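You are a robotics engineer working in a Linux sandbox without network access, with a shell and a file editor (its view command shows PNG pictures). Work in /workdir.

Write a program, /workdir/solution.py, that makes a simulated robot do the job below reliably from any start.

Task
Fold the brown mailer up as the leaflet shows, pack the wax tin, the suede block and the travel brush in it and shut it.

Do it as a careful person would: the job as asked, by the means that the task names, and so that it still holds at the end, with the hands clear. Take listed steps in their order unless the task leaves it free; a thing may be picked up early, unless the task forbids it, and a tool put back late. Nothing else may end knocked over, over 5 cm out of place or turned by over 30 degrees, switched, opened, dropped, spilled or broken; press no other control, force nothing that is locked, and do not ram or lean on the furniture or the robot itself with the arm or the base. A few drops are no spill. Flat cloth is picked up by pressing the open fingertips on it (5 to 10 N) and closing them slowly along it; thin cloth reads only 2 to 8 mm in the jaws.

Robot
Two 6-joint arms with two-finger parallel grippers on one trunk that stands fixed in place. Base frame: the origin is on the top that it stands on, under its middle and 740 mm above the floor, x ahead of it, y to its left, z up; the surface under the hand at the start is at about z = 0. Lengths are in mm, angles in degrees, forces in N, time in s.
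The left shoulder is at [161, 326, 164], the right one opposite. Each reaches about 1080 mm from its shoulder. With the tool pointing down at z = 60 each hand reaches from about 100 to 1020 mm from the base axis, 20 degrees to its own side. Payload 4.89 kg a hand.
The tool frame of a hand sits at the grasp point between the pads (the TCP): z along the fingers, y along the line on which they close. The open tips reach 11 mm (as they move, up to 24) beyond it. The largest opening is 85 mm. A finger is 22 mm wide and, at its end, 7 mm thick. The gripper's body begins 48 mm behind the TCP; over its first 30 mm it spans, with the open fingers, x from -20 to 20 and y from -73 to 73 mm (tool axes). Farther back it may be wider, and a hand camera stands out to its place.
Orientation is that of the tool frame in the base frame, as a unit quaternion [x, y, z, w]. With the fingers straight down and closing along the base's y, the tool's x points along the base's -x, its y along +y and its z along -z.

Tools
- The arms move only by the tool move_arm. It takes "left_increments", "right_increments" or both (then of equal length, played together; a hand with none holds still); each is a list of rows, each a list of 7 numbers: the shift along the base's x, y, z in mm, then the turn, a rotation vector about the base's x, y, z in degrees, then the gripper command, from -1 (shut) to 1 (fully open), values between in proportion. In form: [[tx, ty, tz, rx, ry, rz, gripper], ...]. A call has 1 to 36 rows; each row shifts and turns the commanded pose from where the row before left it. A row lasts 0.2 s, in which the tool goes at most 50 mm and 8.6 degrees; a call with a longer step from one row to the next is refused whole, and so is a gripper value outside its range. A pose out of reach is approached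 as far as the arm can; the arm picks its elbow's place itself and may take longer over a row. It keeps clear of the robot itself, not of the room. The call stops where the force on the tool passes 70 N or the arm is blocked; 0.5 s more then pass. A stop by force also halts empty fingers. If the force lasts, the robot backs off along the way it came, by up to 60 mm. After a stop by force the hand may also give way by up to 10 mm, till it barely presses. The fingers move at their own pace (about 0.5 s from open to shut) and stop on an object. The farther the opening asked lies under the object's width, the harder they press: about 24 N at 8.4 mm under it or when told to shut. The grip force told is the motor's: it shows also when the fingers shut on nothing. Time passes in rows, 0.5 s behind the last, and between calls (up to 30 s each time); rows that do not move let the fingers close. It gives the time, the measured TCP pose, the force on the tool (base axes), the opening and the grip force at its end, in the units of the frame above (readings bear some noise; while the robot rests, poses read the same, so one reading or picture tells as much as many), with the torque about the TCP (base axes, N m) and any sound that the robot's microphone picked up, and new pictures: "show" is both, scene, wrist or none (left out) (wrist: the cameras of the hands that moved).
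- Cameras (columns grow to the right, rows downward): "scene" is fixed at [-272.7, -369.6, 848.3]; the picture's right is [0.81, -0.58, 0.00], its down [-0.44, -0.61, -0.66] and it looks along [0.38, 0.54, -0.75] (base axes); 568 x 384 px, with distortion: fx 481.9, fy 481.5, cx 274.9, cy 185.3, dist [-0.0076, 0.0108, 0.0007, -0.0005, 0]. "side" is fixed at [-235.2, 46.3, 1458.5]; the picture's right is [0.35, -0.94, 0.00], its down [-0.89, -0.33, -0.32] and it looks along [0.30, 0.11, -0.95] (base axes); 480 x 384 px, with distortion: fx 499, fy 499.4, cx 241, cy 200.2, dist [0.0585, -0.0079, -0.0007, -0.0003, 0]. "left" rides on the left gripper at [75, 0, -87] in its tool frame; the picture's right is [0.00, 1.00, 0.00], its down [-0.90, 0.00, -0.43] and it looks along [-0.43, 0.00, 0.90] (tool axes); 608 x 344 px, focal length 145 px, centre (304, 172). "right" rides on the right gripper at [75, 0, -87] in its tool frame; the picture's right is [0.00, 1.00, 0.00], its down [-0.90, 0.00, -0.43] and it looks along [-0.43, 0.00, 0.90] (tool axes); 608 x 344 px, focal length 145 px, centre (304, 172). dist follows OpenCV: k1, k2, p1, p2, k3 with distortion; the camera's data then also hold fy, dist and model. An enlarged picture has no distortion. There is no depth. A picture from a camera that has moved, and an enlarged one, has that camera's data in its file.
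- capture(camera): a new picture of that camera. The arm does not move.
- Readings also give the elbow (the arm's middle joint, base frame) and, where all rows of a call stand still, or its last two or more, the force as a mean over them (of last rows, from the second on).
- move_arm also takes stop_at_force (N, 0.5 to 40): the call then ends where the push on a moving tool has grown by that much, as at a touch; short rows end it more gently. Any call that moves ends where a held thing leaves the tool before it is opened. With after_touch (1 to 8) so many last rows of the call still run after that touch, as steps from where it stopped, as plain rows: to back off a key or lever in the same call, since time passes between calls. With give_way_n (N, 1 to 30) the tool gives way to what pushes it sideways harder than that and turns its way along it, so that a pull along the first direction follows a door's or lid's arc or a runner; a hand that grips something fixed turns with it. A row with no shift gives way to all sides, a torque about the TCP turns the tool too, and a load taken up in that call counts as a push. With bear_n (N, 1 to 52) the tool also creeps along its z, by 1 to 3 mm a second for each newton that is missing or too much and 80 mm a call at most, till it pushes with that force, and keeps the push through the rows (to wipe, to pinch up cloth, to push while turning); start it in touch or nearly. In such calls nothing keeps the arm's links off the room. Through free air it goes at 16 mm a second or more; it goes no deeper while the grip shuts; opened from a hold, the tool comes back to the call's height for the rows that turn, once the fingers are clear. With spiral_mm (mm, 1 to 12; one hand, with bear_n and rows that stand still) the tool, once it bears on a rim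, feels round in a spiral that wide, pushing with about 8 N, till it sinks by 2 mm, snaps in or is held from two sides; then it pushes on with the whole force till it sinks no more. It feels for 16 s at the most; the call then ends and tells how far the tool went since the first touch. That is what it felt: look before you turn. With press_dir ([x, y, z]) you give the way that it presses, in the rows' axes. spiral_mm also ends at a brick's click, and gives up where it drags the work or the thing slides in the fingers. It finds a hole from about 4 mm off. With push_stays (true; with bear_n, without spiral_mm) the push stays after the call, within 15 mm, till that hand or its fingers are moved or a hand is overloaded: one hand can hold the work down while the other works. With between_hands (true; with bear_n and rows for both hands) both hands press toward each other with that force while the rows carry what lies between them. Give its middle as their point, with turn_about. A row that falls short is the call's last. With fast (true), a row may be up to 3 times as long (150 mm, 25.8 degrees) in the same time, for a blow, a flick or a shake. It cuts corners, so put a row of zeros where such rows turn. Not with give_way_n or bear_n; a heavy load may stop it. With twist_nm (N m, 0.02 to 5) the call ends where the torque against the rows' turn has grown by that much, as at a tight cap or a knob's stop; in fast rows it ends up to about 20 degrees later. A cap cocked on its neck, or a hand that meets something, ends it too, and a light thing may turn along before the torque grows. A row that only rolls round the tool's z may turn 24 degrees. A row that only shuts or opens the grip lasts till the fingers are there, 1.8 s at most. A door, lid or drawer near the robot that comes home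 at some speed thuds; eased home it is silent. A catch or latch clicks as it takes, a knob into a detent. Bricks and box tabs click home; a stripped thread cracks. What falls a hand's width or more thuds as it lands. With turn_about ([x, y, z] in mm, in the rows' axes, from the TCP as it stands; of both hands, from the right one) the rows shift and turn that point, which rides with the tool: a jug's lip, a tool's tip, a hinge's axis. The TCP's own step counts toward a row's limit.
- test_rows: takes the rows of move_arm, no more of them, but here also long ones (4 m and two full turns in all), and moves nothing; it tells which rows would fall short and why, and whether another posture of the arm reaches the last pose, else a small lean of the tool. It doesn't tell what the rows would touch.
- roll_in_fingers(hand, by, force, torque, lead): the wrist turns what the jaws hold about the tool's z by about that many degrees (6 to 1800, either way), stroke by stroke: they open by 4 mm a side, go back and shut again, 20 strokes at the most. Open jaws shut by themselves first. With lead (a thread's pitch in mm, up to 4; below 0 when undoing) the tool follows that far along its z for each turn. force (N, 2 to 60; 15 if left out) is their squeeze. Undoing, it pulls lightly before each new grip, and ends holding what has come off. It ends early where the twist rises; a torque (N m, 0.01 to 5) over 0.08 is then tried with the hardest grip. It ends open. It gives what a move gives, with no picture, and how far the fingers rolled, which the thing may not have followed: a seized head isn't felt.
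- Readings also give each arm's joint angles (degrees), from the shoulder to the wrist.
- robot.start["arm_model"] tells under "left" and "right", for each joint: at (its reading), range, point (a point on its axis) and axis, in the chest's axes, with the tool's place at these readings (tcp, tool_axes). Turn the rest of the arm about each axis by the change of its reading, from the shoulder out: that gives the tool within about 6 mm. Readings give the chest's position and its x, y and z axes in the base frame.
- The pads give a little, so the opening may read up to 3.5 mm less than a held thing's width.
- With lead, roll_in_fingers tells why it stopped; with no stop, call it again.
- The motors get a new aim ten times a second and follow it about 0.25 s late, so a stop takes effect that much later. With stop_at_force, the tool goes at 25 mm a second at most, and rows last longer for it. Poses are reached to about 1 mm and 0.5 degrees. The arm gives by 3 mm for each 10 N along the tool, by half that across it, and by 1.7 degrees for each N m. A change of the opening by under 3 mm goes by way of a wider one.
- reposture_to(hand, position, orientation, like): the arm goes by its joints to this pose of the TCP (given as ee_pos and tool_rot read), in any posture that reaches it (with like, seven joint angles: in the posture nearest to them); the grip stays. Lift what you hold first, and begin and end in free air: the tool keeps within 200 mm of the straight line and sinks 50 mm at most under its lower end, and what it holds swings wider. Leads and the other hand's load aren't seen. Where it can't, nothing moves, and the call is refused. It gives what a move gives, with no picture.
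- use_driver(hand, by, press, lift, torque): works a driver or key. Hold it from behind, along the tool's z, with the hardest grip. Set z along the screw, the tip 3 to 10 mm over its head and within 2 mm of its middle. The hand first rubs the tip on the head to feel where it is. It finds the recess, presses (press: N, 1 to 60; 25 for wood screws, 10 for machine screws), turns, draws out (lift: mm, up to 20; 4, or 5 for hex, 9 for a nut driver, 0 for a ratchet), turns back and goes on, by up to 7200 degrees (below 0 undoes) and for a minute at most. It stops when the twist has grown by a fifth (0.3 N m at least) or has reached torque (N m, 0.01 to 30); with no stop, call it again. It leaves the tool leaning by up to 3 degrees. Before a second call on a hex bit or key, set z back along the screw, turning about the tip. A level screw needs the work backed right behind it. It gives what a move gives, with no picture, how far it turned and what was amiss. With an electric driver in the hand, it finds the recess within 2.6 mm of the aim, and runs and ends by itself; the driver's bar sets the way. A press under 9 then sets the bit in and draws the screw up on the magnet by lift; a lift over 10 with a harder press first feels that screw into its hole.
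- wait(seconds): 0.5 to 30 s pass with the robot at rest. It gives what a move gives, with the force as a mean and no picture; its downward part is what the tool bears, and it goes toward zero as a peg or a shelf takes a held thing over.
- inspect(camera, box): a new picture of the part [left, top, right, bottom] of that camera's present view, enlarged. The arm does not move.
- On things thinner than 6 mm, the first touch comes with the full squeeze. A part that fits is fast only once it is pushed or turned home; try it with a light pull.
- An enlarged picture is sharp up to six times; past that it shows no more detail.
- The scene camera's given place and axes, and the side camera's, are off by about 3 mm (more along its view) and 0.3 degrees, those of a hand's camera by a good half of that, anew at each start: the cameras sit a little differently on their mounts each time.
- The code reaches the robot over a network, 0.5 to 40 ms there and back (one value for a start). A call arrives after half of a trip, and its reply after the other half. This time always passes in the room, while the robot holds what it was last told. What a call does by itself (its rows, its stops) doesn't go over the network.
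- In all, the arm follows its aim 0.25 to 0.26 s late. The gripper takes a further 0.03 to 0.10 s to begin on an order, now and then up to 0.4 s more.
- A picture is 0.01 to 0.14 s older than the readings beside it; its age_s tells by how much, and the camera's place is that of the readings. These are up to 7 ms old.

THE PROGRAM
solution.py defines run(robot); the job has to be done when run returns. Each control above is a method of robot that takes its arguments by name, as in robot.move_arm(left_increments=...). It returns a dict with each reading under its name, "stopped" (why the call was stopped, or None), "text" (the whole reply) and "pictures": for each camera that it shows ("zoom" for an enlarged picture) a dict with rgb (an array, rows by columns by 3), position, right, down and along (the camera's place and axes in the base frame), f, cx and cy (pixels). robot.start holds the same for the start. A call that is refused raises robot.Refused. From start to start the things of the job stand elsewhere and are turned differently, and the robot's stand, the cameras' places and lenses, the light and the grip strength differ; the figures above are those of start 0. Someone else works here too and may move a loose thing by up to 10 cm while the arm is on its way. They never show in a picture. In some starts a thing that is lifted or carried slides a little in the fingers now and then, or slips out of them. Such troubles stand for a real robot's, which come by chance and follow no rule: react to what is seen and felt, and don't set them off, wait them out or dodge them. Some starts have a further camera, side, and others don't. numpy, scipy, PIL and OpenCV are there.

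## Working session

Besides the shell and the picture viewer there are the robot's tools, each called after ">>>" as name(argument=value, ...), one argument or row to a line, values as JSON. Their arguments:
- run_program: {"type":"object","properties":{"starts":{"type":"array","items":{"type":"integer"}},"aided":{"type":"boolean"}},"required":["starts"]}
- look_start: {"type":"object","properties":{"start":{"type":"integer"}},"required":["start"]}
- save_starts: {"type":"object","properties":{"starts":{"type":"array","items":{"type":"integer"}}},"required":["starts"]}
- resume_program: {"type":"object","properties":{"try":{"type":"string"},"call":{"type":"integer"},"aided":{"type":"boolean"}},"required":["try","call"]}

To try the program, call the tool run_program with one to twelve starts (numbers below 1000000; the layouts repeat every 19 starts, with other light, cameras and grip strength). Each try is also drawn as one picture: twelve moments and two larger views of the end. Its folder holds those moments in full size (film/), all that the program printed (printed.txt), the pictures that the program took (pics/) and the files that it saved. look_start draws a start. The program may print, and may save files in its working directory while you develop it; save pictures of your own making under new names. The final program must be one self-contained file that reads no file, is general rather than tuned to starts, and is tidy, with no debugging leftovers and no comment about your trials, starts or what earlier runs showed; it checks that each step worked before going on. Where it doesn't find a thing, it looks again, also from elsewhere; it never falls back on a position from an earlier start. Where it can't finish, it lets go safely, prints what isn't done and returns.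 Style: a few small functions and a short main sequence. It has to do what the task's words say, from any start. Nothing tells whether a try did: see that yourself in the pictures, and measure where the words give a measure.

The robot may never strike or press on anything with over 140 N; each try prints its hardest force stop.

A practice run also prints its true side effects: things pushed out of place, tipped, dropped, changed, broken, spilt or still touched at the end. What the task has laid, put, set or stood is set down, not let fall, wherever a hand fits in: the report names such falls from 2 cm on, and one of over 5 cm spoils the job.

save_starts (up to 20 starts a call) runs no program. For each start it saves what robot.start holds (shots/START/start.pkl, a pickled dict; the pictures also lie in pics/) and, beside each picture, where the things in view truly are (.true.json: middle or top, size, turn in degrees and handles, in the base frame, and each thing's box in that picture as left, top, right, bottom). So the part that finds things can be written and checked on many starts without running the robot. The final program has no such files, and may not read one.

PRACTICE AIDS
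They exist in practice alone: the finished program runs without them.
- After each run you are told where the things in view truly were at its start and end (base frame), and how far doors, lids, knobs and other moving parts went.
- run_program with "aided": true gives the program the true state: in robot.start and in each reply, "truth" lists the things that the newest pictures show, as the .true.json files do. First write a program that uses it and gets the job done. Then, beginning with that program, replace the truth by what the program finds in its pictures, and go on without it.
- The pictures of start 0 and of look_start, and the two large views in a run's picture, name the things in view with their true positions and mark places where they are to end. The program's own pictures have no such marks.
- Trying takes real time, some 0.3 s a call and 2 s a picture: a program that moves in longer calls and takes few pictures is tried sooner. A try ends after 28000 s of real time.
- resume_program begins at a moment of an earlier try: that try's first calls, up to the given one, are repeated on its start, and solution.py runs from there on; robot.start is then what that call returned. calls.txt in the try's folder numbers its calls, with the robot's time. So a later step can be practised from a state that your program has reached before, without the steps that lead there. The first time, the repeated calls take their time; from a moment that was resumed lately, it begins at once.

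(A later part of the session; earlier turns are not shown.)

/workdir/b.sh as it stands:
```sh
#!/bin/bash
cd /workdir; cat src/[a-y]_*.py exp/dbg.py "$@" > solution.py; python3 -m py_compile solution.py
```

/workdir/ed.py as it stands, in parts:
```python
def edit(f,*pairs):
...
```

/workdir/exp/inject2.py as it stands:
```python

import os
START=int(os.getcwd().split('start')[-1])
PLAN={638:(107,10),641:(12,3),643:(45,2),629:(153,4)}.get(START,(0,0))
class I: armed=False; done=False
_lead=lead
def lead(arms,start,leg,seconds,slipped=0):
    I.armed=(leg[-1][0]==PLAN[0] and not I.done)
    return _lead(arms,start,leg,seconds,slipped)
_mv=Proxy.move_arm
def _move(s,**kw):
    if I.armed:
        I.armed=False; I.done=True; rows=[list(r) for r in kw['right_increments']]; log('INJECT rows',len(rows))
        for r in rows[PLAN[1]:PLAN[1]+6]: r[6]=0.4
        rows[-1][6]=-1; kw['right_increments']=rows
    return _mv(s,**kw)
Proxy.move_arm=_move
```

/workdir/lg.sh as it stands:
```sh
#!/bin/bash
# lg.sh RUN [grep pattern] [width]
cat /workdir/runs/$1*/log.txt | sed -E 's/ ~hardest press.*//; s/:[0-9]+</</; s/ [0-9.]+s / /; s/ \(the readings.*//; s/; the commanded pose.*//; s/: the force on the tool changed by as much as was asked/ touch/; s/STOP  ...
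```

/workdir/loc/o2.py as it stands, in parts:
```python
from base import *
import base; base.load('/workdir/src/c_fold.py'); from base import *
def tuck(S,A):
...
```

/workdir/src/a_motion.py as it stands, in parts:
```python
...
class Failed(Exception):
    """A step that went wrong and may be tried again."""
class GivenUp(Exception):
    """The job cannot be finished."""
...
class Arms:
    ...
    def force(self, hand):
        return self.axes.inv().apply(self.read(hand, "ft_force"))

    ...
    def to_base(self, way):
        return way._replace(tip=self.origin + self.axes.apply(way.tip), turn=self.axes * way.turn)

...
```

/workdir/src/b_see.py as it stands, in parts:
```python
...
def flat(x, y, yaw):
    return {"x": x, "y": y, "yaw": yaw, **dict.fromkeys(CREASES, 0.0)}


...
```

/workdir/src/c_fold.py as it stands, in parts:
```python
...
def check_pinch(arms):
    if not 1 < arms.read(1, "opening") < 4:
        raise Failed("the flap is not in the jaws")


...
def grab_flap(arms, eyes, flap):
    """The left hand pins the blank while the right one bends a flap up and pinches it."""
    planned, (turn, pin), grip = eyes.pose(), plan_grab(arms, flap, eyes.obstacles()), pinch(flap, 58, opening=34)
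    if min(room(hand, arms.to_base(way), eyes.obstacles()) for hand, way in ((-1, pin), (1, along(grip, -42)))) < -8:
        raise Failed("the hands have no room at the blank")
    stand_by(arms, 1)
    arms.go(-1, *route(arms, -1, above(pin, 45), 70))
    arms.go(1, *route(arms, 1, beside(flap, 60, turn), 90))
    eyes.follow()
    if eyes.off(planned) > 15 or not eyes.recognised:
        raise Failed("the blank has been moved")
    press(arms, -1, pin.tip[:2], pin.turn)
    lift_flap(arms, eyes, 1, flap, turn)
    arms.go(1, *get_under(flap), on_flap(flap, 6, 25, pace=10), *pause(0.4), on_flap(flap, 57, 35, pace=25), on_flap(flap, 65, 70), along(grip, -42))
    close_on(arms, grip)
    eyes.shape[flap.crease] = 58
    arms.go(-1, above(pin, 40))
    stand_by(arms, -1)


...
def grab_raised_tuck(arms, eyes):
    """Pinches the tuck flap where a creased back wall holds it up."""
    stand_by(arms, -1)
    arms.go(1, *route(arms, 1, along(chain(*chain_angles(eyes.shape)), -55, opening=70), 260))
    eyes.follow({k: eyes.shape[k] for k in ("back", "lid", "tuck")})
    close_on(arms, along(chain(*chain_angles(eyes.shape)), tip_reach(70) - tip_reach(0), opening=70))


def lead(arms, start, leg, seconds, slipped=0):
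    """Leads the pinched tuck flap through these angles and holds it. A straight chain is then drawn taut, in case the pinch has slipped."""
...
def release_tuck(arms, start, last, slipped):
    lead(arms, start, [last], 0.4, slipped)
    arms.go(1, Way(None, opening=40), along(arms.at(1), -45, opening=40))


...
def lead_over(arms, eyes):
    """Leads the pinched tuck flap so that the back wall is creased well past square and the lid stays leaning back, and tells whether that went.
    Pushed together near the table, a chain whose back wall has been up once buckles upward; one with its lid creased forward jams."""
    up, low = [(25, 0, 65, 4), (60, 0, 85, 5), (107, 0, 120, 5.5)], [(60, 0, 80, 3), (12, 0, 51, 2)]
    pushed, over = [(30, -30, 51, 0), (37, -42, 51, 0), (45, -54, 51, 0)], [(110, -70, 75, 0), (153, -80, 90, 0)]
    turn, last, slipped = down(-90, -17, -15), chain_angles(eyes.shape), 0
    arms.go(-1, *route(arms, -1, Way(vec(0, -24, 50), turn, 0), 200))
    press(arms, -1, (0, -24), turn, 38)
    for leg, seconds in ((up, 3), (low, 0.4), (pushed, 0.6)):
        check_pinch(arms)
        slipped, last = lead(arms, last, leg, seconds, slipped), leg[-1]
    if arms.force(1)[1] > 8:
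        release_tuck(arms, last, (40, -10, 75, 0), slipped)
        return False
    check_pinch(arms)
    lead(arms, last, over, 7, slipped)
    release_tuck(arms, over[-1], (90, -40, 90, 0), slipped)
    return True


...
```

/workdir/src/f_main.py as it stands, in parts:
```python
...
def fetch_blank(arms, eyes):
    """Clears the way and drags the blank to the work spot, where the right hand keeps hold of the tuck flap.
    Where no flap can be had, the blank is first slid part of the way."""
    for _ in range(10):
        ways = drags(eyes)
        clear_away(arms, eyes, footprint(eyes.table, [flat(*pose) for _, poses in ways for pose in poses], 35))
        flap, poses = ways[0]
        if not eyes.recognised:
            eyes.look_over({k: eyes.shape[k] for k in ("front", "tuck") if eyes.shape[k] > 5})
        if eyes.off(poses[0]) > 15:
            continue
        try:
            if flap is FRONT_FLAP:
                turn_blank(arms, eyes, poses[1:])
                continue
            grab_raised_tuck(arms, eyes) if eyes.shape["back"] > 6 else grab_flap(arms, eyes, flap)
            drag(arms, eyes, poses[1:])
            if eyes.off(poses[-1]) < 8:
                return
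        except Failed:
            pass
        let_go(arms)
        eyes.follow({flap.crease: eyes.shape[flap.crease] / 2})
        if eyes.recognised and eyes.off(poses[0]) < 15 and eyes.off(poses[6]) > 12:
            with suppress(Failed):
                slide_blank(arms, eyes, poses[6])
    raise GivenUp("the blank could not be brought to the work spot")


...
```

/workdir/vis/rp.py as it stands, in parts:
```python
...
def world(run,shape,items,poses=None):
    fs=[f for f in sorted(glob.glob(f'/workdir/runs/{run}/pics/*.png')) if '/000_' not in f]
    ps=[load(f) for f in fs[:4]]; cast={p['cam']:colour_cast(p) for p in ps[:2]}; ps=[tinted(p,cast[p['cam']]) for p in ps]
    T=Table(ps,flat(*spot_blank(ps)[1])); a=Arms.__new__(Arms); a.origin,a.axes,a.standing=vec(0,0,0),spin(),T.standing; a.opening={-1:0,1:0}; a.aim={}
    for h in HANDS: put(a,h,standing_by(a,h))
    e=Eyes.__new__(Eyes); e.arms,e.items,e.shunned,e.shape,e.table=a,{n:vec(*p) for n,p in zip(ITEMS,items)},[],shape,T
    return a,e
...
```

```bash
cd /workdir && ./lg.sh 065_start643 '.' 175 | awk '$1>=260 && $1<370' | grep -v -E 'press<|bear<|drag<' | cut -c1-175; for r in 641 629 624 623; do echo == $r; ./lg.sh 065_start$r 'FAILED|INJ|STOP|look_over' 190 | grep -v -E 'lower<|overview'; done
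```

```text
263   c150 lead_over<fold_back_wall L[-3 -24 51] e[-3. 0.3 1.1]
274   c154 lead<lead lF[-5 -2 38] R[31 -11 179] rF[-3 1 -4] o1.9
278   c155 lead<lead lF[-4 2 35] R[29 222 55] o1.9
279   c156 lead<lead lF[-4 1 36] R[29 222 56] rF[-3 -1 -1] o1.9
280   c157 lead<lead lF[-4 1 36] R[30 222 58] rF[-3 -3 -1] o1.9
280 INJECT rows 15
283   c158 lead<lead lF[-3 0 36] R[31 209 55] e[1.2 3.2 0.4] rF[0 6 3] o1.9
291   c159 lead<lead lF[-4 0 37] R[30 23 150] rF[8 0 3] o1.9
294   c160 lead<lead lF[-5 1 36] R[30 23 150] rF[8 1 3] o1.9
296   c161 lead<lead lF[-5 1 41] R[31 109 166] rF[-4 -1 -5] o1.9
298   c162 release_tuck<lead_over lF[-2 -2 6] R[31 109 166] e[0.8 -1. -46.1] o40.0 STOP row 1 (left hand): the force on the tool passed its limit at 70 N
298 FAILED release_tuck<lead_over stopped in row 1 (left hand): the force on the tool passed its limit at 70 N
298   c163 let_go<fold_back_wall lF[0 -1 4] R[31 109 166] o40.0
299   c164 let_go<fold_back_wall L[-10 -34 45]
300   c165 let_go<fold_back_wall L[-11 -36 132]
307   c166 overview<look_over L[-180 108 211] e[-2.8 2.7 -3.9] R[141 106 217]
307 SEE look_over<fold_back_wall p167 [216 -17 -90] 338/446 err[ 0.1 -0.9  0.1] back=43 lid=10(23) tuck=23(6)
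307 SEE look_over<fold_back_wall p167 [216 -17 -90] 351/448 err[ 0.1 -0.9  0.1] back=40 lid=14(23) tuck=20(6)
309   c169 stand_by<grab_raised_tuck L[-266 124 276] e[0.9 -0.1 -4.2]
313   c170 grab_raised_tuck<fetch_blank R[30 174 199] o70.0
313 SEE grab_raised_tuck<fetch_blank p171 [216 -17 -90] 353/434 err[ 0.7 -0.9  0.1] back=38(37) lid=16(23) tuck=21(6)
316   c173 close_on<grab_raised_tuck R[29 159 141] o1.9
324   c182 lead_over<fold_back_wall L[0 -23 47] e[0.4 1.1 -3.2]
335   c186 lead<lead lF[-7 2 40] R[31 -13 179] rF[4 1 -4] o1.9
339   c187 lead<lead lF[-5 4 36] R[29 219 56] rF[1 -8 -1] o1.9
342   c188 lead<lead lF[-4 3 37] R[30 205 53] rF[-1 2 2] o1.9
350   c189 lead<lead lF[-6 2 37] R[31 20 146] rF[9 0 1] o1.9
353   c190 lead<lead lF[-5 2 36] R[31 20 146] rF[8 0 2] o1.9
355   c191 lead<lead lF[-5 1 37] R[29 107 163] e[-0.6 -3.1 -0.5] rF[3 -1 -2] o1.9
357   c192 release_tuck<lead_over lF[-5 2 36] R[27 106 208] e[-3. -3.2 -0.1] o40.0
358   c193 fold_back_wall<fold lF[-5 1 36] R[118 -1 190]
359   c194 fold_back_wall<fold L[3 -25 21]
359 SEE fold<fold_tray p195 [221 -14 -90] 138/215 err[-2.4 -1.5 -0.6] back=-0(3) lid=24(40) tuck=44 Lbe=-4(0) Rbe=-4(0)
361   c197 let_go<fold R[120 -1 190]
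362   c198 let_go<fold L[-7 -38 61] e[2.9 -1.9 -0.5]
363   c199 let_go<fold L[-5 -37 131] e[5.6 -1. 0.8]
369   c200 overview<look_over L[-178 99 214] e[-3.8 0.4 -1.3] R[147 95 216] e[1.4 -3.2 0.9] ~heard: thud, thud
369 SEE look_over<fold p201 [221 -14 -90] 0/0 err[ -57.5 -231.6    0. ] back=-0 lid=24 tuck=44
369 SEE look_over<fold p201 [221 -14 -90] 0/0 err[ -57.5 -231.6    0. ] back=-0 lid=24 tuck=44
== 641
179 INJECT rows 18
352   c192 roll_side<fold_side lF[0 1 3] R[80 25 25] e[-3.7 -3.9 1.3] o6.3 STOP row 27 (right hand): the held thing left the tool
== 629
120 INJECT rows 36
134   c74 release_tuck<lead_over lF[0 -1 4] R[30 109 164] e[-0.2 -0.4 -44.2] o39.9 STOP row 1 (left hand): the force on the tool passed its limit at 70 N
134 FAILED release_tuck<lead_over stopped in row 1 (left hand): the force on the tool passed its limit at 70 N
144 SEE look_over<fold_back_wall p79 [241 -15 -90] 424/431 err[-1.4  0.3 -0.4] back=67 lid=-22(-21) tuck=27(27)
144 SEE look_over<fold_back_wall p79 [241 -15 -90] 425/432 err[-1.5  0.2 -0.4] back=67 lid=-20(-21) tuck=26(27)
== 624
63 FAILED turn_blank<fetch_blank the blank lies too near the robot for both hands
87   c48 slide_blank<fetch_blank R[59 -136 20] e[-1.3 -1.9 -71.1] STOP row 3 (right hand): the held thing left the tool
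132   c73 catch_edge<lift_flap lF[1 1 4] R[-30 -126 0] e[0.4 0.1 3.6] STOP row 4 (right hand): the force on the tool passed its limit at 70 N
132 FAILED catch_edge<lift_flap stopped in row 4 (right hand): the force on the tool passed its limit at 70 N
151   c84 slide_blank<fetch_blank R[71 -131 23] e[0.8 -0.8 -68.3] STOP row 3 (right hand): the held thing left the tool
325 SEE look_over<fold p180 [214 -19 -90] 356/412 err[ 1.4 -1.4  0.2] back=81(81) lid=-38(-38) tuck=39(39) Rbe=6(-12)
325 SEE look_over<fold p180 [214 -19 -90] 355/412 err[ 1.5 -1.4  0.2] back=81(81) lid=-39(-38) tuck=40(39) Rbe=6(-12)
470   c256 roll_side<fold_side lF[-3 -2 11] R[73 19 47] e[-10.1 -10. 22.7] rF[7 0 0] o14.4 STOP row 27 (right hand): the force on the tool passed its limit at 70 N
470 FAILED roll_side<fold_side stopped in row 27 (right hand): the force on the tool passed its limit at 70 N
472   c257 let_go<fold lF[-1 -1 6] R[73 19 31] e[-0.2 0.4 30.9] rF[2 -2 3] o7.0 STOP row 5 (right hand) touch
483 SEE look_over<fold p264 [214 -17 -91] 424/506 err[ 1.5 -0.7  0.2] front=85 back=80(80) Rw=49(49) Rr=28(24) Ri=85(71)
483 SEE look_over<fold p264 [214 -17 -91] 426/504 err[ 1.5 -0.7  0.2] front=85 back=80(80) Rw=49(49) Rr=31(24) Ri=94(71)
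558   c305 roll_side<fold_side L[-68 15 55] e[15. -13.7 30.6] lF[2 1 5] o32.9 rF[1 1 4] STOP row 27 (left hand): the force on the tool passed its limit at 70 N
558 FAILED roll_side<fold_side stopped in row 27 (left hand): the force on the tool passed its limit at 70 N
559   c306 let_go<fold L[-68 15 56] e[0.1 -0.3 55.6] lF[-2 0 3] o31.2 STOP row 1 (left hand) touch
570 SEE look_over<fold p313 [217 -20 -92] 365/465 err[ 0.5 -3.4  0.1] front=87 back=81 Lw=45 Lr=76(2) Li=94(60)
570 SEE look_over<fold p313 [218 -20 -92] 431/494 err[ 0.8 -2.7 -0.1] front=86 back=82 Lw=44 Lr=55(2) Li=8(60)
== 623
43   c26 carry<set_down L[342 -64 45] e[-215.3 70.8 15.3] STOP row 13 (left hand): the held thing left the tool
259 SEE look_over<fold p147 [242 -19 -90] 403/426 err[ 0.1 -0.8 -0.1] back=80(80) lid=-35(-34) tuck=38(35) Rbe=8(-10)
259 SEE look_over<fold p147 [242 -19 -90] 404/426 err[ 0.1 -0.8 -0.1] back=80(80) lid=-35(-34) tuck=38(35) Rbe=8(-10)
```

View /workdir/runs/065_start643/film.png

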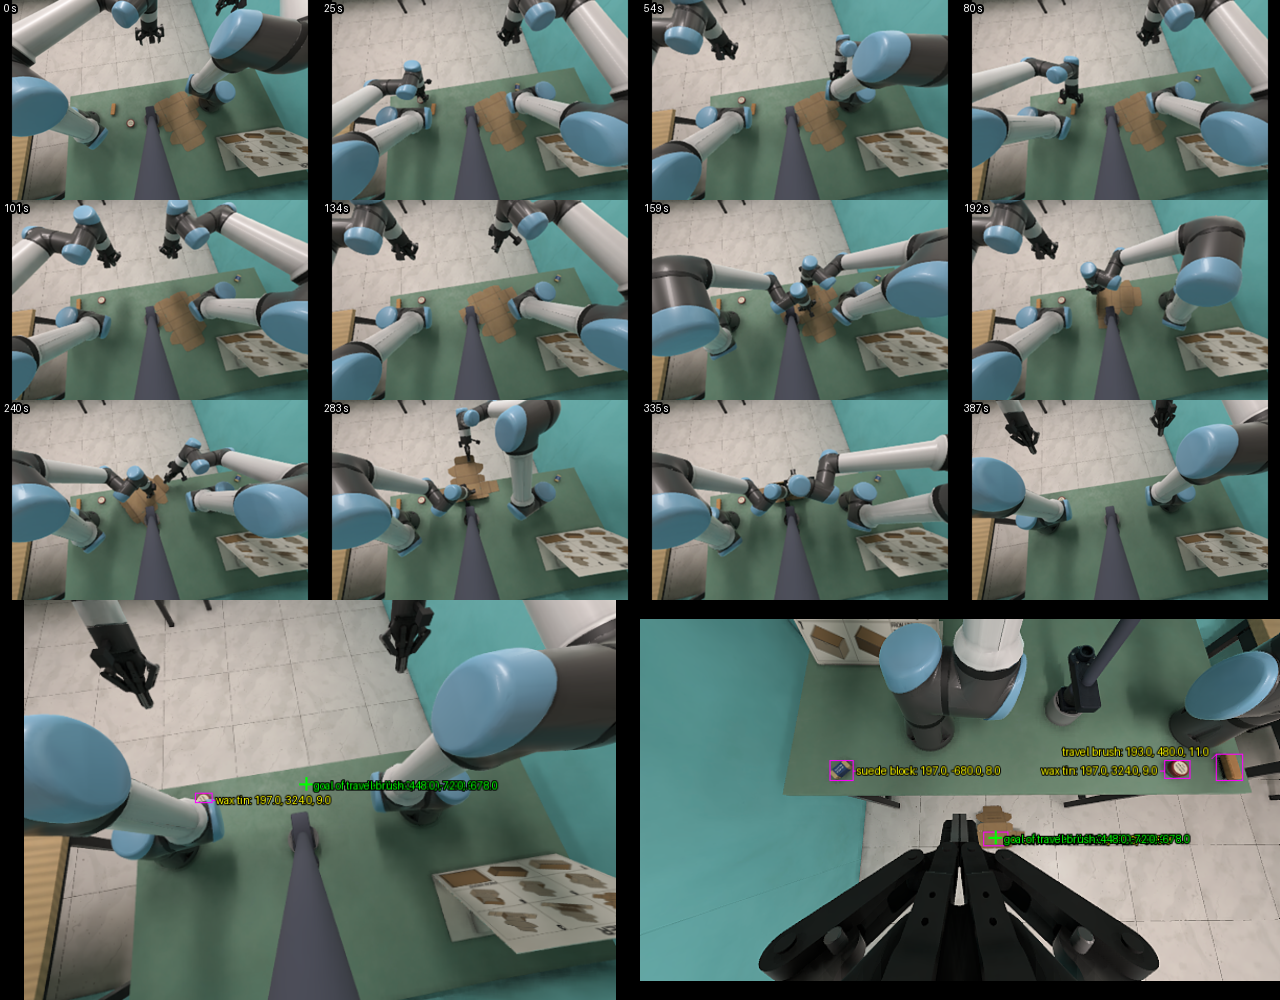

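```bash
cd /workdir && cp -r src src_065 && cat > /tmp/e10.py <<'EOF'
from ed import edit
edit('c_fold.py',
('''        raise Failed("the hands have no room at the blank")
''','''        raise Failed("the hands have no room at the blank")
    if arms.to_base(pin).tip[0] > eyes.table.edge - 10:
        raise Failed("the blank hangs over the table's edge there")
'''),
('''    """Pinches the tuck flap where a creased back wall holds it up."""''','''    """Pinches a tuck flap that already stands off the table."""'''),
('''    Pushed together near the table, a chain whose back wall has been up once buckles upward; one with its lid creased forward jams."""''',
 '''    Pushed together near the table, a chain whose back wall has been up once buckles upward; one with its lid creased forward does not."""'''),
('''    for leg, seconds in ((up, 3), (low, 0.4), (pushed, 0.6)):
        check_pinch(arms)
        slipped, last = lead(arms, last, leg, seconds, slipped), leg[-1]
    if arms.force(1)[1] > 8:
        release_tuck(arms, last, (40, -10, 75, 0), slipped)
        return False
''','''    for leg, seconds in ((up, 3), (low, 0.4), (pushed, 0.6)):
        check_pinch(arms)
        slipped, last = lead(arms, last, leg, seconds, slipped), leg[-1]
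        if eyes.shape["lid"] > 10 or (leg is pushed and arms.force(1)[1] > 8):
            release_tuck(arms, last, (40, -10, 75, 0), slipped)
            return False
'''))
edit('f_main.py',
('''if eyes.shape["back"] > 6 else''','''if eyes.shape["back"] > 6 or eyes.shape["tuck"] > 35 else'''))
EOF
PYTHONPATH=. python3 /tmp/e10.py; grep -h -E "SEE fetch_blank" runs/06*/log.txt | cut -c1-170 | grep tuck; grep -h "grab_flap<turn_blank L" runs/06[45]*/log.txt | head -20 | cut -c1-100; sed -n '/^def fetch_blank/,/^def recentre/p' src/f_main.py
```

```text
99 SEE fetch_blank:1533<fold_back_wall p63 [216 -11 -92] 164/189 0.3s err[-1.1 -3.6 -0.1] back=-1(20) tuck=43(48)
116 SEE fetch_blank:1568<fold_back_wall p55 [332 100 262] 262/272 0.2s err[-0.5 -0.3  0.3] tuck=-1
136 SEE fetch_blank:1568<fold_back_wall p67 [282 53 265] 400/413 0.2s err[-0.5  0.1 -0.2] tuck=-0
233 SEE fetch_blank:1568<fold_back_wall p146 [233 -16 -90] 154/221 0.2s err[-0.6 -2.8  0.1] tuck=37
236 SEE fetch_blank:1568<fold_back_wall p152 [233 -16 -90] 154/222 0.2s err[-0.6 -2.7  0.1] tuck=38
240 SEE fetch_blank:1568<fold_back_wall p158 [233 -16 -90] 155/221 0.2s err[-0.7 -2.9  0.1] tuck=34
243 SEE fetch_blank:1568<fold_back_wall p164 [233 -16 -90] 151/223 0.2s err[-0.6 -2.9  0.1] tuck=16
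246 SEE fetch_blank:1568<fold_back_wall p170 [233 -16 -90] 150/223 0.2s err[-0.6 -2.8  0.1] tuck=13
249 SEE fetch_blank:1568<fold_back_wall p176 [233 -16 -90] 150/223 0.2s err[-0.6 -2.8  0.1] tuck=15
252 SEE fetch_blank:1568<fold_back_wall p182 [233 -16 -90] 150/223 0.2s err[-0.6 -2.8  0.1] tuck=15
255 SEE fetch_blank:1568<fold_back_wall p188 [233 -16 -90] 151/223 0.2s err[-0.5 -2.9  0.1] tuck=15
258 SEE fetch_blank:1568<fold_back_wall p194 [233 -16 -90] 150/222 0.2s err[-0.6 -2.8  0.1] tuck=14
261 SEE fetch_blank:1568<fold_back_wall p200 [233 -16 -90] 151/222 0.2s err[-0.5 -2.9  0.1] tuck=14
214 SEE fetch_blank:1603<fold_back_wall p132 [238 -14 -91] 0/0 0.5s err[  85.1 -367.8    0. ] tuck=48
def fetch_blank(arms, eyes):
    """Clears the way and drags the blank to the work spot, where the right hand keeps hold of the tuck flap.
    Where no flap can be had, the blank is first slid part of the way."""
    for _ in range(10):
        ways = drags(eyes)
        clear_away(arms, eyes, footprint(eyes.table, [flat(*pose) for _, poses in ways for pose in poses], 35))
        flap, poses = ways[0]
        if not eyes.recognised:
            eyes.look_over({k: eyes.shape[k] for k in ("front", "tuck") if eyes.shape[k] > 5})
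        if eyes.off(poses[0]) > 15:
            continue
        try:
            if flap is FRONT_FLAP:
                turn_blank(arms, eyes, poses[1:])
                continue
            grab_raised_tuck(arms, eyes) if eyes.shape["back"] > 6 or eyes.shape["tuck"] > 35 else grab_flap(arms, eyes, flap)
            drag(arms, eyes, poses[1:])
            if eyes.off(poses[-1]) < 8:
                return
        except Failed:
            pass
        let_go(arms)
        eyes.follow({flap.crease: eyes.shape[flap.crease] / 2})
        if eyes.recognised and eyes.off(poses[0]) < 15 and eyes.off(poses[6]) > 12:
            with suppress(Failed):
                slide_blank(arms, eyes, poses[6])
    raise GivenUp("the blank could not be brought to the work spot")


def recentre(arms, eyes):
```

```bash
cd /workdir && sed -i 's/^PLAN=.*/PLAN={638:(107,10),643:(45,2),633:(107,6),642:(107,2),628:(45,1)}.get(START,(0,0))/' exp/inject2.py && cat >> exp/inject2.py <<'EOF'
def fold_front_wall(arms,eyes): raise GivenUp('exp')
EOF
./b.sh exp/inject2.py
```

```text
(no output)
```

>>> run_program(
  starts=[638,643,633,642,628],
  aided=true,
)

```text
start 638: the program ran to its end; ended at 234 s after 142 calls; force stops 0; side effects: none; picture: runs/066_start638/film.png
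truly, at the start (base frame, mm): brown mailer middle [222.0, -91.0, 1.0], turned 87.0 degrees; wax tin middle [122.0, 287.0, 9.0], turned 106.0 degrees; brown mailer inside top [218.0, -90.0, 2.0], turned 87.0 degrees; suede block middle [248.0, -439.0, 8.0], turned 70.0 degrees; travel brush middle [22.0, 124.0, 11.0], turned 173.0 degrees; brown mailer left front ear middle [295.0, -199.0, 1.0], turned to -0.0 degrees (shut 90.0, open 0.0); brown mailer right front ear middle [305.0, 10.0, 1.0], turned to -0.0 degrees (shut 90.0, open 0.0)
truly, at the end (base frame, mm): brown mailer middle [243.0, -15.0, 1.0], turned -90.0 degrees; wax tin middle [122.0, 287.0, 9.0], turned 106.0 degrees; brown mailer inside top [247.0, -15.0, 2.0], turned -90.0 degrees; suede block middle [248.0, -439.0, 8.0], turned 70.0 degrees; travel brush middle [239.0, 341.0, 11.0], turned -45.0 degrees; brown mailer front wall middle [174.0, -14.0, 24.0], turned to 47.7 degrees (shut 90.0, open 0.0); brown mailer lid middle [336.0, -15.0, 96.0], turned to -32.1 degrees (shut 90.0, open 0.0); brown mailer right lid wing middle [336.0, -115.0, 97.0], turned to 0.4 degrees (shut 90.0, open 0.0); brown mailer left front ear middle [175.0, 90.0, 23.0], turned to 0.0 degrees (shut 90.0, open 0.0); brown mailer back wall middle [298.0, -15.0, 32.0], turned to 78.9 degrees (shut 90.0, open 0.0); brown mailer left lid wing middle [336.0, 86.0, 97.0], turned to 0.2 degrees (shut 90.0, open 0.0); brown mailer tuck flap middle [373.0, -15.0, 158.0], turned to 32.7 degrees (shut 90.0, open 0.0); brown mailer left back ear middle [299.0, 90.0, 29.0], turned to -4.7 degrees (shut 90.0, open 0.0); brown mailer right front ear middle [175.0, -119.0, 23.0], turned to -0.0 degrees (shut 90.0, open 0.0);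 brown mailer left outer wall middle [243.0, 102.0, 1.0], turned to 0.1 degrees (shut 90.0, open 0.0); brown mailer right back ear middle [299.0, -119.0, 29.0], turned to -4.7 degrees (shut 90.0, open 0.0)
truly, parts that move: brown mailer left front ear turns from 90 (shut) to 0 (open) degrees: -0 at the start, -0 to -0 on the way, 0 at the end; brown mailer right front ear turns from 90 (shut) to 0 (open) degrees: -0 at the start, -0 to -0 on the way, -0 at the end; brown mailer front wall turns from 90 (shut) to 0 (open) degrees: -0 at the start, -0 to 89.5 on the way, 47.7 at the end; brown mailer right inner wall turns from 90 (shut) to 0 (open) degrees: -0 at the start, -0 to -0 on the way, -0 at the end; brown mailer left outer wall turns from 90 (shut) to 0 (open) degrees: -0 at the start, -0 to 0.2 on the way, 0.1 at the end; brown mailer right wall top turns from 90 (shut) to 0 (open) degrees: -0 at the start, -0 to -0 on the way, -0 at the end; brown mailer left wall top turns from 90 (shut) to 0 (open) degrees: -0 at the start, -0 to -0 on the way, -0 at the end; brown mailer right outer wall turns from 90 (shut) to 0 (open) degrees: -0 at the start, -0 to 0.4 on the way, 0 at the end
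Not done: folding the mailer, packing it, shutting it (exp).

start 643: the program ran to its end; ended at 219 s after 165 calls; force stops 0; side effects: none; picture: runs/066_start643/film.png
truly, at the start (base frame, mm): brown mailer middle [39.0, -176.0, 1.0], turned 107.0 degrees; wax tin middle [5.0, 141.0, 9.0], turned 75.0 degrees; brown mailer inside top [35.0, -177.0, 2.0], turned 107.0 degrees; suede block middle [179.0, -364.0, 8.0], turned -18.0 degrees; travel brush middle [118.0, 247.0, 11.0], turned -10.0 degrees; brown mailer front wall middle [115.0, -153.0, 1.0], turned to 0.0 degrees (shut 90.0, open 0.0); brown mailer right front ear middle [84.0, -53.0, 1.0], turned to -0.0 degrees (shut 90.0, open 0.0); brown mailer left front ear middle [143.0, -254.0, 1.0], turned to -0.0 degrees (shut 90.0, open 0.0)
truly, at the end (base frame, mm): brown mailer middle [139.0, 89.0, 1.0], turned -151.0 degrees; wax tin middle [197.0, 323.0, 9.0], turned -150.0 degrees; brown mailer inside top [141.0, 86.0, 2.0], turned -151.0 degrees; travel brush middle [197.0, 479.0, 11.0], turned -1.0 degrees; brown mailer front wall middle [106.0, 149.0, 24.0], turned to 48.9 degrees (shut 90.0, open 0.0); brown mailer left front ear middle [198.0, 199.0, 23.0], turned to 0.1 degrees (shut 90.0, open 0.0); brown mailer left outer wall middle [242.0, 146.0, 1.0], turned to 0.0 degrees (shut 90.0, open 0.0); brown mailer right front ear middle [15.0, 98.0, 23.0], turned to 0.0 degrees (shut 90.0, open 0.0); brown mailer left wall top middle [271.0, 162.0, 1.0], turned to -0.0 degrees (shut 90.0, open 0.0); brown mailer back wall middle [178.0, 20.0, 1.0], turned to -0.0 degrees (shut 90.0, open 0.0); brown mailer right outer wall middle [37.0, 32.0, 1.0],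 turned to 0.0 degrees (shut 90.0, open 0.0); brown mailer left back ear middle [268.0, 72.0, 1.0], turned to 0.1 degrees (shut 90.0, open 0.0); brown mailer left inner wall middle [299.0, 178.0, 1.0], turned to -0.0 degrees (shut 90.0, open 0.0); brown mailer right back ear middle [85.0, -29.0, 1.0], turned to 0.3 degrees (shut 90.0, open 0.0); brown mailer right inner wall middle [-21.0, 1.0, 1.0], turned to -0.0 degrees (shut 90.0, open 0.0); brown mailer lid middle [216.0, -49.0, 1.0], turned to 0.0 degrees (shut 90.0, open 0.0)
truly, parts that move: brown mailer front wall turns from 90 (shut) to 0 (open) degrees: 0 at the start, 0 to 89.8 on the way, 48.9 at the end; brown mailer right front ear turns from 90 (shut) to 0 (open) degrees: -0 at the start, -0 to -0 on the way, 0 at the end; brown mailer left front ear turns from 90 (shut) to 0 (open) degrees: -0 at the start, -0 to 0.1 on the way, 0.1 at the end; brown mailer left outer wall turns from 90 (shut) to 0 (open) degrees: -0 at the start, -0 to 0.2 on the way, 0 at the end; brown mailer left wall top turns from 90 (shut) to 0 (open) degrees: -0 at the start, -0 to -0 on the way, -0 at the end; brown mailer left inner wall turns from 90 (shut) to 0 (open) degrees: -0 at the start, -0 to -0 on the way, -0 at the end; brown mailer right outer wall turns from 90 (shut) to 0 (open) degrees: -0 at the start, -0 to 0.3 on the way, 0 at the end; brown mailer right back ear turns from 90 (shut) to 0 (open) degrees: 0 at the start, 0 to 0.3 on the way, 0.3 at the end
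Not done: folding the mailer, packing it, shutting it (the blank could not be brought to the work spot).

start 633: the program ran to its end; ended at 157 s after 96 calls; force stops 0; side effects: none; picture: runs/066_start633/film.png
truly, at the start (base frame, mm): brown mailer middle [163.0, -5.0, 1.0], turned -83.0 degrees; wax tin middle [376.0, -194.0, 9.0], turned -117.0 degrees; brown mailer inside top [167.0, -5.0, 2.0], turned -83.0 degrees; suede block middle [61.0, 273.0, 8.0], turned -143.0 degrees; travel brush middle [38.0, -258.0, 11.0], turned -72.0 degrees; brown mailer tuck flap middle [395.0, 24.0, 1.0], turned to -0.0 degrees (shut 90.0, open 0.0); brown mailer left lid wing middle [308.0, 114.0, 1.0], turned to 0.0 degrees (shut 90.0, open 0.0); brown mailer lid middle [320.0, 14.0, 1.0], turned to -0.0 degrees (shut 90.0, open 0.0); brown mailer right lid wing middle [333.0, -86.0, 1.0], turned to 0.0 degrees (shut 90.0, open 0.0)
truly, at the end (base frame, mm): brown mailer middle [240.0, -16.0, 1.0], turned -90.0 degrees; wax tin middle [342.0, -280.0, 9.0], turned -117.0 degrees; brown mailer inside top [244.0, -16.0, 2.0], turned -90.0 degrees; suede block middle [61.0, 273.0, 8.0], turned -143.0 degrees; travel brush middle [38.0, -258.0, 11.0], turned -72.0 degrees; brown mailer right lid wing middle [331.0, -116.0, 97.0], turned to 0.4 degrees (shut 90.0, open 0.0); brown mailer lid middle [330.0, -16.0, 97.0], turned to -35.1 degrees (shut 90.0, open 0.0); brown mailer front wall middle [160.0, -16.0, 2.0], turned to 1.2 degrees (shut 90.0, open 0.0); brown mailer back wall middle [293.0, -16.0, 32.0], turned to 81.3 degrees (shut 90.0, open 0.0); brown mailer left lid wing middle [330.0, 85.0, 97.0], turned to 0.2 degrees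 (shut 90.0, open 0.0); brown mailer tuck flap middle [366.0, -16.0, 158.0], turned to 37.0 degrees (shut 90.0, open 0.0); brown mailer left front ear middle [162.0, 88.0, 2.0], turned to 0.2 degrees (shut 90.0, open 0.0); brown mailer left back ear middle [297.0, 88.0, 29.0], turned to -12.2 degrees (shut 90.0, open 0.0); brown mailer left outer wall middle [239.0, 101.0, 1.0], turned to 0.0 degrees (shut 90.0, open 0.0); brown mailer right back ear middle [297.0, -120.0, 29.0], turned to -12.2 degrees (shut 90.0, open 0.0); brown mailer right front ear middle [162.0, -121.0, 2.0], turned to 0.1 degrees (shut 90.0, open 0.0)
truly, parts that move: brown mailer tuck flap turns from 90 (shut) to 0 (open) degrees: -0 at the start, -0 to 59.4 on the way, 37 at the end; brown mailer left lid wing turns from 90 (shut) to 0 (open) degrees: 0 at the start, 0 to 0.3 on the way, 0.2 at the end; brown mailer lid turns from 90 (shut) to 0 (open) degrees: -0 at the start, -73.3 to 4.4 on the way, -35.1 at the end; brown mailer right lid wing turns from 90 (shut) to 0 (open) degrees: 0 at the start, 0 to 0.4 on the way, 0.4 at the end; brown mailer right back ear turns from 90 (shut) to 0 (open) degrees: 0 at the start, -27.7 to 0.4 on the way, -12.2 at the end; brown mailer left back ear turns from 90 (shut) to 0 (open) degrees: 0 at the start, -27.7 to 0.2 on the way, -12.2 at the end; brown mailer right wall top turns from 90 (shut) to 0 (open) degrees: -0 at the start, -0 to -0 on the way, -0 at the end; brown mailer right inner wall turns from 90 (shut) to 0 (open) degrees: -0 at the start, -0 to -0 on the way, -0 at the end
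Not done: folding the mailer, packing it, shutting it (exp).

start 642: the program ran to its end; ended at 266 s after 157 calls; force stops 0; side effects: none; picture: runs/066_start642/film.png
truly, at the start (base frame, mm): brown mailer middle [102.0, -136.0, 1.0], turned 89.0 degrees; wax tin middle [225.0, 109.0, 9.0], turned -31.0 degrees; brown mailer inside top [98.0, -136.0, 2.0], turned 89.0 degrees; suede block middle [264.0, -401.0, 8.0], turned -141.0 degrees; travel brush middle [34.0, 151.0, 11.0], turned -175.0 degrees; brown mailer right front ear middle [181.0, -32.0, 1.0], turned to -0.0 degrees (shut 90.0, open 0.0)
truly, at the end (base frame, mm): brown mailer middle [242.0, -17.0, 1.0], turned -90.0 degrees; wax tin middle [242.0, 319.0, 9.0], turned 14.0 degrees; brown mailer inside top [246.0, -17.0, 2.0], turned -90.0 degrees; suede block middle [264.0, -401.0, 8.0], turned -141.0 degrees; travel brush middle [239.0, 421.0, 11.0], turned 0.0 degrees; brown mailer front wall middle [173.0, -17.0, 24.0], turned to 47.2 degrees (shut 90.0, open 0.0); brown mailer lid middle [335.0, -16.0, 97.0], turned to -32.5 degrees (shut 90.0, open 0.0); brown mailer right lid wing middle [335.0, -117.0, 97.0], turned to 0.4 degrees (shut 90.0, open 0.0); brown mailer left front ear middle [173.0, 88.0, 22.0], turned to -0.0 degrees (shut 90.0, open 0.0); brown mailer back wall middle [296.0, -16.0, 32.0], turned to 79.3 degrees (shut 90.0, open 0.0); brown mailer left lid wing middle [334.0, 84.0, 97.0], turned to 0.2 degrees (shut 90.0, open 0.0); brown mailer tuck flap middle [372.0, -16.0, 158.0], turned to 31.5 degrees (shut 90.0, open 0.0); brown mailer left back ear middle [298.0, 88.0, 29.0], turned to -6.2 degrees (shut 90.0, open 0.0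); brown mailer right front ear middle [174.0, -121.0, 22.0], turned to 0.0 degrees (shut 90.0, open 0.0); brown mailer left outer wall middle [242.0, 100.0, 1.0], turned to 0.0 degrees (shut 90.0, open 0.0); brown mailer right back ear middle [299.0, -121.0, 29.0], turned to -6.2 degrees (shut 90.0, open 0.0)
truly, parts that move: brown mailer right front ear turns from 90 (shut) to 0 (open) degrees: -0 at the start, -0 to -0 on the way, 0 at the end; brown mailer front wall turns from 90 (shut) to 0 (open) degrees: 0 at the start, 0 to 90 on the way, 47.2 at the end; brown mailer left front ear turns from 90 (shut) to 0 (open) degrees: -0 at the start, -0 to -0 on the way, -0 at the end; brown mailer left outer wall turns from 90 (shut) to 0 (open) degrees: -0 at the start, -0.1 to 0.3 on the way, 0 at the end; brown mailer right inner wall turns from 90 (shut) to 0 (open) degrees: -0 at the start, -0 to -0 on the way, 0 at the end; brown mailer right outer wall turns from 90 (shut) to 0 (open) degrees: -0 at the start, -0.1 to 0.2 on the way, 0 at the end; brown mailer left wall top turns from 90 (shut) to 0 (open) degrees: -0 at the start, -0 to -0 on the way, -0 at the end; brown mailer right wall top turns from 90 (shut) to 0 (open) degrees: -0 at the start, -0 to -0 on the way, 0 at the end
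Not done: folding the mailer, packing it, shutting it (exp).

start 628: the program ran to its end; ended at 204 s after 112 calls; force stops 0; side effects: none; picture: runs/066_start628/film.png
truly, at the start (base frame, mm): brown mailer middle [132.0, 63.0, 1.0], turned -86.0 degrees; wax tin middle [81.0, -286.0, 9.0], turned -180.0 degrees; brown mailer inside top [136.0, 63.0, 2.0], turned -86.0 degrees; suede block middle [24.0, 269.0, 8.0], turned 140.0 degrees; travel brush middle [289.0, -278.0, 11.0], turned 122.0 degrees; mailer leaflet middle [493.0, 354.0, 133.0], turned -77.0 degrees; brown mailer tuck flap middle [364.0, 80.0, 1.0], turned to -0.0 degrees (shut 90.0, open 0.0); brown mailer left lid wing middle [283.0, 175.0, 1.0], turned to 0.0 degrees (shut 90.0, open 0.0); brown mailer lid middle [290.0, 74.0, 1.0], turned to -0.0 degrees (shut 90.0, open 0.0); brown mailer right lid wing middle [297.0, -26.0, 1.0], turned to 0.0 degrees (shut 90.0, open 0.0); brown mailer left back ear middle [202.0, 173.0, 1.0], turned to 0.0 degrees (shut 90.0, open 0.0); brown mailer back wall middle [211.0, 69.0, 1.0], turned to -0.0 degrees (shut 90.0, open 0.0); brown mailer right back ear middle [217.0, -36.0, 1.0], turned to 0.0 degrees (shut 90.0, open 0.0)
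truly, at the end (base frame, mm): brown mailer middle [242.0, -16.0, 1.0], turned -90.0 degrees; wax tin middle [81.0, -286.0, 9.0], turned -180.0 degrees; brown mailer inside top [246.0, -16.0, 2.0], turned -90.0 degrees; suede block middle [345.0, 287.0, 8.0], turned 134.0 degrees; travel brush middle [339.0, -295.0, 11.0], turned 90.0 degrees; brown mailer lid middle [334.0, -16.0, 95.0], turned to -39.1 degrees (shut 90.0, open 0.0); brown mailer right lid wing middle [334.0, -117.0, 95.0], turned to 0.3 degrees (shut 90.0, open 0.0); brown mailer back wall middle [295.0, -16.0, 32.0], turned to 82.0 degrees (shut 90.0, open 0.0); brown mailer front wall middle [163.0, -16.0, 2.0], turned to 1.3 degrees (shut 90.0, open 0.0); brown mailer left lid wing middle [335.0, 84.0, 95.0], turned to 0.2 degrees (shut 90.0, open 0.0); brown mailer tuck flap middle [373.0, -16.0, 155.0], turned to 38.9 degrees (shut 90.0, open 0.0); brown mailer left front ear middle [165.0, 88.0, 2.0], turned to 0.2 degrees (shut 90.0, open 0.0); brown mailer left back ear middle [300.0, 88.0, 29.0], turned to -13.5 degrees (shut 90.0, open 0.0); brown mailer left outer wall middle [243.0, 101.0, 1.0], turned to 0.1 degrees (shut 90.0, open 0.0); brown mailer right back ear middle [300.0, -120.0, 29.0], turned to -13.5 degrees (shut 90.0, open 0.0); brown mailer right front ear middle [165.0, -121.0, 2.0], turned to 0.3 degrees (shut 90.0, open 0.0)
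truly, parts that move: brown mailer tuck flap turns from 90 (shut) to 0 (open) degrees: -0 at the start, -0 to 59.8 on the way, 38.9 at the end; brown mailer left lid wing turns from 90 (shut) to 0 (open) degrees: 0 at the start, 0 to 0.3 on the way, 0.2 at the end; brown mailer lid turns from 90 (shut) to 0 (open) degrees: -0 at the start, -76.5 to 3.6 on the way, -39.1 at the end; brown mailer right lid wing turns from 90 (shut) to 0 (open) degrees: 0 at the start, 0 to 0.4 on the way, 0.3 at the end; brown mailer left back ear turns from 90 (shut) to 0 (open) degrees: 0 at the start, -30 to 0.2 on the way, -13.5 at the end; brown mailer back wall turns from 90 (shut) to 0 (open) degrees: -0 at the start, -0.1 to 150.9 on the way, 82 at the end; brown mailer right back ear turns from 90 (shut) to 0 (open) degrees: 0 at the start, -30 to 0.4 on the way, -13.5 at the end; brown mailer right inner wall turns from 90 (shut) to 0 (open) degrees: -0 at the start, -0 to -0 on the way, -0 at the end
Not done: folding the mailer, packing it, shutting it (exp).
```

```bash
cd /workdir; for r in 638 643 633 642 628; do echo == $r; ./lg.sh 066_start$r 'FAILED|INJ|STOP|SEE|~' 170 | sed -n '/INJ/,$p' | grep -v -E 'lower<|overview'; done
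```

```text
== 638
159 INJECT rows 35
168 FAILED check_pinch<lead_over the flap is not in the jaws
176 SEE look_over<fold_back_wall p110 [237 -16 -90] 303/437 err[ 0.8 -2.4 -0.3] back=-3 lid=3 tuck=51
176 SEE look_over<fold_back_wall p110 [237 -16 -90] 300/436 err[ 0.8 -2.4 -0.3] back=-3 lid=3 tuck=51
184 SEE grab_raised_tuck<fetch_blank p114 [236 -16 -90] 224/333 err[ 1.2 -2.9 -0.3] back=-3(10) lid=3(-1) tuck=49(48)
191 SEE drag<fetch_blank p123 [241 -16 -90] 170/271 err[ 1.1 -2.6 -0.2] back=-3(12) tuck=49(58)
231 SEE fold<fold_tray p138 [242 -13 -90] 204/230 err[-1.1 -1.7 -0.1] back=81(79) lid=-38(-32) tuck=46 Lbe=-12(-5) Rbe=-9(-5)
== 643
== 633
81 INJECT rows 35
90 FAILED check_pinch<lead_over the flap is not in the jaws
98 SEE look_over<fold_back_wall p62 [238 -17 -91] 344/446 err[-0.3 -1.1 -0.2] back=1(4) lid=-1 tuck=47
98 SEE look_over<fold_back_wall p62 [238 -17 -91] 343/445 err[-0.2 -1.1 -0.2] back=1(4) lid=-0 tuck=45
106 SEE grab_raised_tuck<fetch_blank p66 [238 -18 -91] 257/405 err[ 0.7 -1.6 -0.1] back=-0(4) lid=1(-2) tuck=44(49)
114 SEE drag<fetch_blank p75 [238 -17 -90] 201/330 err[ 0.5 -2.   0.1] tuck=44(58)
154 SEE fold<fold_tray p92 [240 -16 -90] 250/256 err[0.  0.1 0.1] back=80(81) lid=-34(-35) tuck=36 Lbe=-12(-12) Rbe=-12(-12)
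== 642
188 INJECT rows 35
198 FAILED check_pinch<lead_over the flap is not in the jaws
206 SEE look_over<fold_back_wall p124 [238 -12 -90] 386/454 err[-0.9 -1.2 -0. ] back=-1 lid=-0 tuck=54
206 SEE look_over<fold_back_wall p124 [238 -12 -90] 386/453 err[-1.  -1.2 -0. ] back=-1 lid=-0 tuck=54
214 SEE grab_raised_tuck<fetch_blank p128 [237 -13 -90] 337/394 err[ 0.7 -2.7  0. ] back=-2(-0) lid=-1(-2) tuck=52(51)
222 SEE drag<fetch_blank p137 [238 -16 -90] 304/361 err[ 0.6 -3.  -0.3]
262 SEE fold<fold_tray p153 [242 -16 -90] 209/228 err[-0.4 -0.4 -0.1] back=81(79) lid=-34(-32) tuck=32 Lbe=-24(-6) Rbe=-13(-6)
== 628
116 INJECT rows 15
146 SEE look_over<bend_lid_back p79 [237 -17 -90] 412/419 err[-0.5 -0.6  0.2] back=67 lid=-13(-16) tuck=26(28)
146 SEE look_over<bend_lid_back p79 [237 -17 -90] 397/420 err[-0.6 -0.6  0.2] back=65 lid=-9(-16) tuck=24(28)
152 SEE grab_raised_tuck<fetch_blank p83 [237 -18 -90] 327/427 err[ 0.3 -0.4 -0.2] back=65(68) lid=-11(-16) tuck=28(28)
160 SEE drag<fetch_blank p92 [240 -16 -91] 279/350 err[-0.4 -0.7 -0.5]
200 SEE fold<fold_tray p108 [241 -17 -90] 250/257 err[ 1.1 -1.1 -0.2] back=82(82) lid=-39(-39) tuck=40 Lbe=-11(-14) Rbe=-17(-14)
```

```bash
cd /workdir && ./lg.sh 066_start643 '.' 175 | awk '$1>=170' | head -24; python3 - <<'EOF'
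import sys; sys.path.insert(0,'vis')
from rp import *
for run in ('066_start643','065_start643','065_start624','065_start605','066_start638','066_start642','065_start641'):
    a,e=world(run,flat(139,89,-151),[(500,500,0)]*3); print(run,e.table.edge)
EOF
```

```text
170   c92 turn_blank<fetch_blank R[-29 -49 28] o1.7
171   c93 drag<turn_blank R[-18 -73 28] o1.7
172   c94 drag<turn_blank R[-4 -97 28] o1.7
173   c95 drag<turn_blank R[11 -122 29] o1.7
174   c96 drag<turn_blank R[22 -144 29] o1.7
175   c97 drag<turn_blank R[37 -165 29] o1.7
176   c98 drag<turn_blank R[52 -188 29] o1.7
176   c99 drag<turn_blank R[51 -187 29] o1.7
178   c100 drag<turn_blank R[90 -182 30] o1.7
179   c101 drag<turn_blank R[134 -174 29] o1.7
180   c102 drag<turn_blank R[171 -163 30] o1.7
181   c103 drag<turn_blank R[209 -149 29] o1.7
182   c104 drag<turn_blank R[245 -137 30] o1.7
183   c105 drag<turn_blank R[278 -119 29] o1.7
183 SEE drag<turn_blank p106 [130 100 210] 315/344 err[2.4 0.  0. ]
185   c108 turn_blank<fetch_blank R[-33 -49 53] e[-33.3 -108.8 -57.1] STOP row 5 (left hand): the arm was blocked (arm near the other arm)
185 FAILED turn_blank<fetch_blank stopped in row 5 (left hand): the arm was blocked (arm near the other arm)
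186   c109 let_go<fetch_blank L[-254 -28 278]
186   c110 let_go<fetch_blank R[-33 -49 56] e[-0. 0.1 -41.9] ~right hand out of reach, approached as far as the arm can: row 1 (row 1: the arm would meet the other arm; short 
186 FAILED let_go<fetch_blank out of reach
187   c111 let_go<fetch_blank R[-33 -49 56] e[0.1 0.1 -74.1] ~right hand out of reach, approached as far as the arm can: row 1 (row 1: the arm would meet the other arm; short 
187 FAILED let_go<fetch_blank out of reach
187 SEE fetch_blank<fold_back_wall p112 [138 88 209] 230/275 err[ 2.   0.3 -0.1] front=51(49)
189   c114 stand_by<grab_flap R[-31 -64 56] e[29.8 -378.3 -224.1] ~right hand out of reach, approached as far as the arm can: row 1 (row 1: the arm would meet the other arm; s
066_start643 275
065_start643 275
065_start624 275
065_start605 270
066_start638 320
066_start642 315
065_start641 320
```

```bash
cd /workdir && cat runs/066_start643/log.txt | awk '$1>=160' | grep -v drag | cut -c1-330 | head -20; grep -n "c108\|^108" runs/066_start643/calls.txt | cut -c1-300; ls runs/066_start643/film
```

```text
160   c88 grab_flap:944<turn_blank lF[5 3 32] R[-29 -86 60] o33.9
162   c89 close_on:925<grab_flap lF[5 2 32] R[-30 -63 23] rF[-2 2 3] o1.7
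163   c90 grab_flap:947<turn_blank L[20 41 44] rF[-1 1 3]
168   c91 stand_by:343<grab_flap L[313 -338 278] e[2.1 3.8 -1.7] rF[0 -1 2]
170   c92 turn_blank:1575<fetch_blank R[-29 -49 28] o1.7
185   c108 turn_blank:1578<fetch_blank R[-33 -49 53] e[-33.3 -108.8 -57.1] STOP stopped in row 5 (left hand): the arm was blocked (arm near the other arm); the commanded pose is now the measured one
185 FAILED turn_blank:1578<fetch_blank stopped in row 5 (left hand): the arm was blocked (arm near the other arm); the commanded pose is now the measured one
186   c109 let_go:208<fetch_blank L[-254 -28 278]
186   c110 let_go:206<fetch_blank R[-33 -49 56] e[-0. 0.1 -41.9] ~right hand out of reach, approached as far as the arm can: row 1 (row 1: the arm would meet the other arm; short by 11.0 mm and 0.0 degrees)
186 FAILED let_go:206<fetch_blank out of reach
187   c111 let_go:208<fetch_blank R[-33 -49 56] e[0.1 0.1 -74.1] ~right hand out of reach, approached as far as the arm can: row 1 (row 1: the arm would meet the other arm; short by 36.0 mm and 0.0 degrees)
187 FAILED let_go:208<fetch_blank out of reach
187 SEE fetch_blank:1605<fold_back_wall p112 [138 88 209] 230/275 0.5s err[ 2.   0.3 -0.1] front=51(49)
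189   c114 stand_by:343<grab_flap R[-31 -64 56] e[29.8 -378.3 -224.1] ~right hand out of reach, approached as far as the arm can: row 1 (row 1: the arm would meet the other arm; short by 46.0 mm and 0.0 degrees)
189 FAILED stand_by:343<grab_flap out of reach
189   c115 let_go:208<fetch_blank L[-252 -47 278]
190   c116 let_go:206<fetch_blank R[-31 -64 56] e[-0.2 0.3 -45. ] ~right hand out of reach, approached as far as the arm can: row 1 (row 1: the arm would meet the other arm; short by 15.0 mm and 0.0 degrees)
190 FAILED let_go:206<fetch_blank out of reach
191   c117 let_go:208<fetch_blank R[-31 -64 56] e[0.1 -0. -74.1] ~right hand out of reach, approached as far as the arm can: row 1 (row 1: the arm would meet the other arm; short by 38.0 mm and 0.0 degrees)
191 FAILED let_go:208<fetch_blank out of reach
108:108 185.0 s move_arm
00_0s.png
01_15s.png
02_43s.png
03_54s.png
04_73s.png
05_89s.png
06_110s.png
07_138s.png
08_160s.png
09_178s.png
10_208s.png
11_219s.png
```

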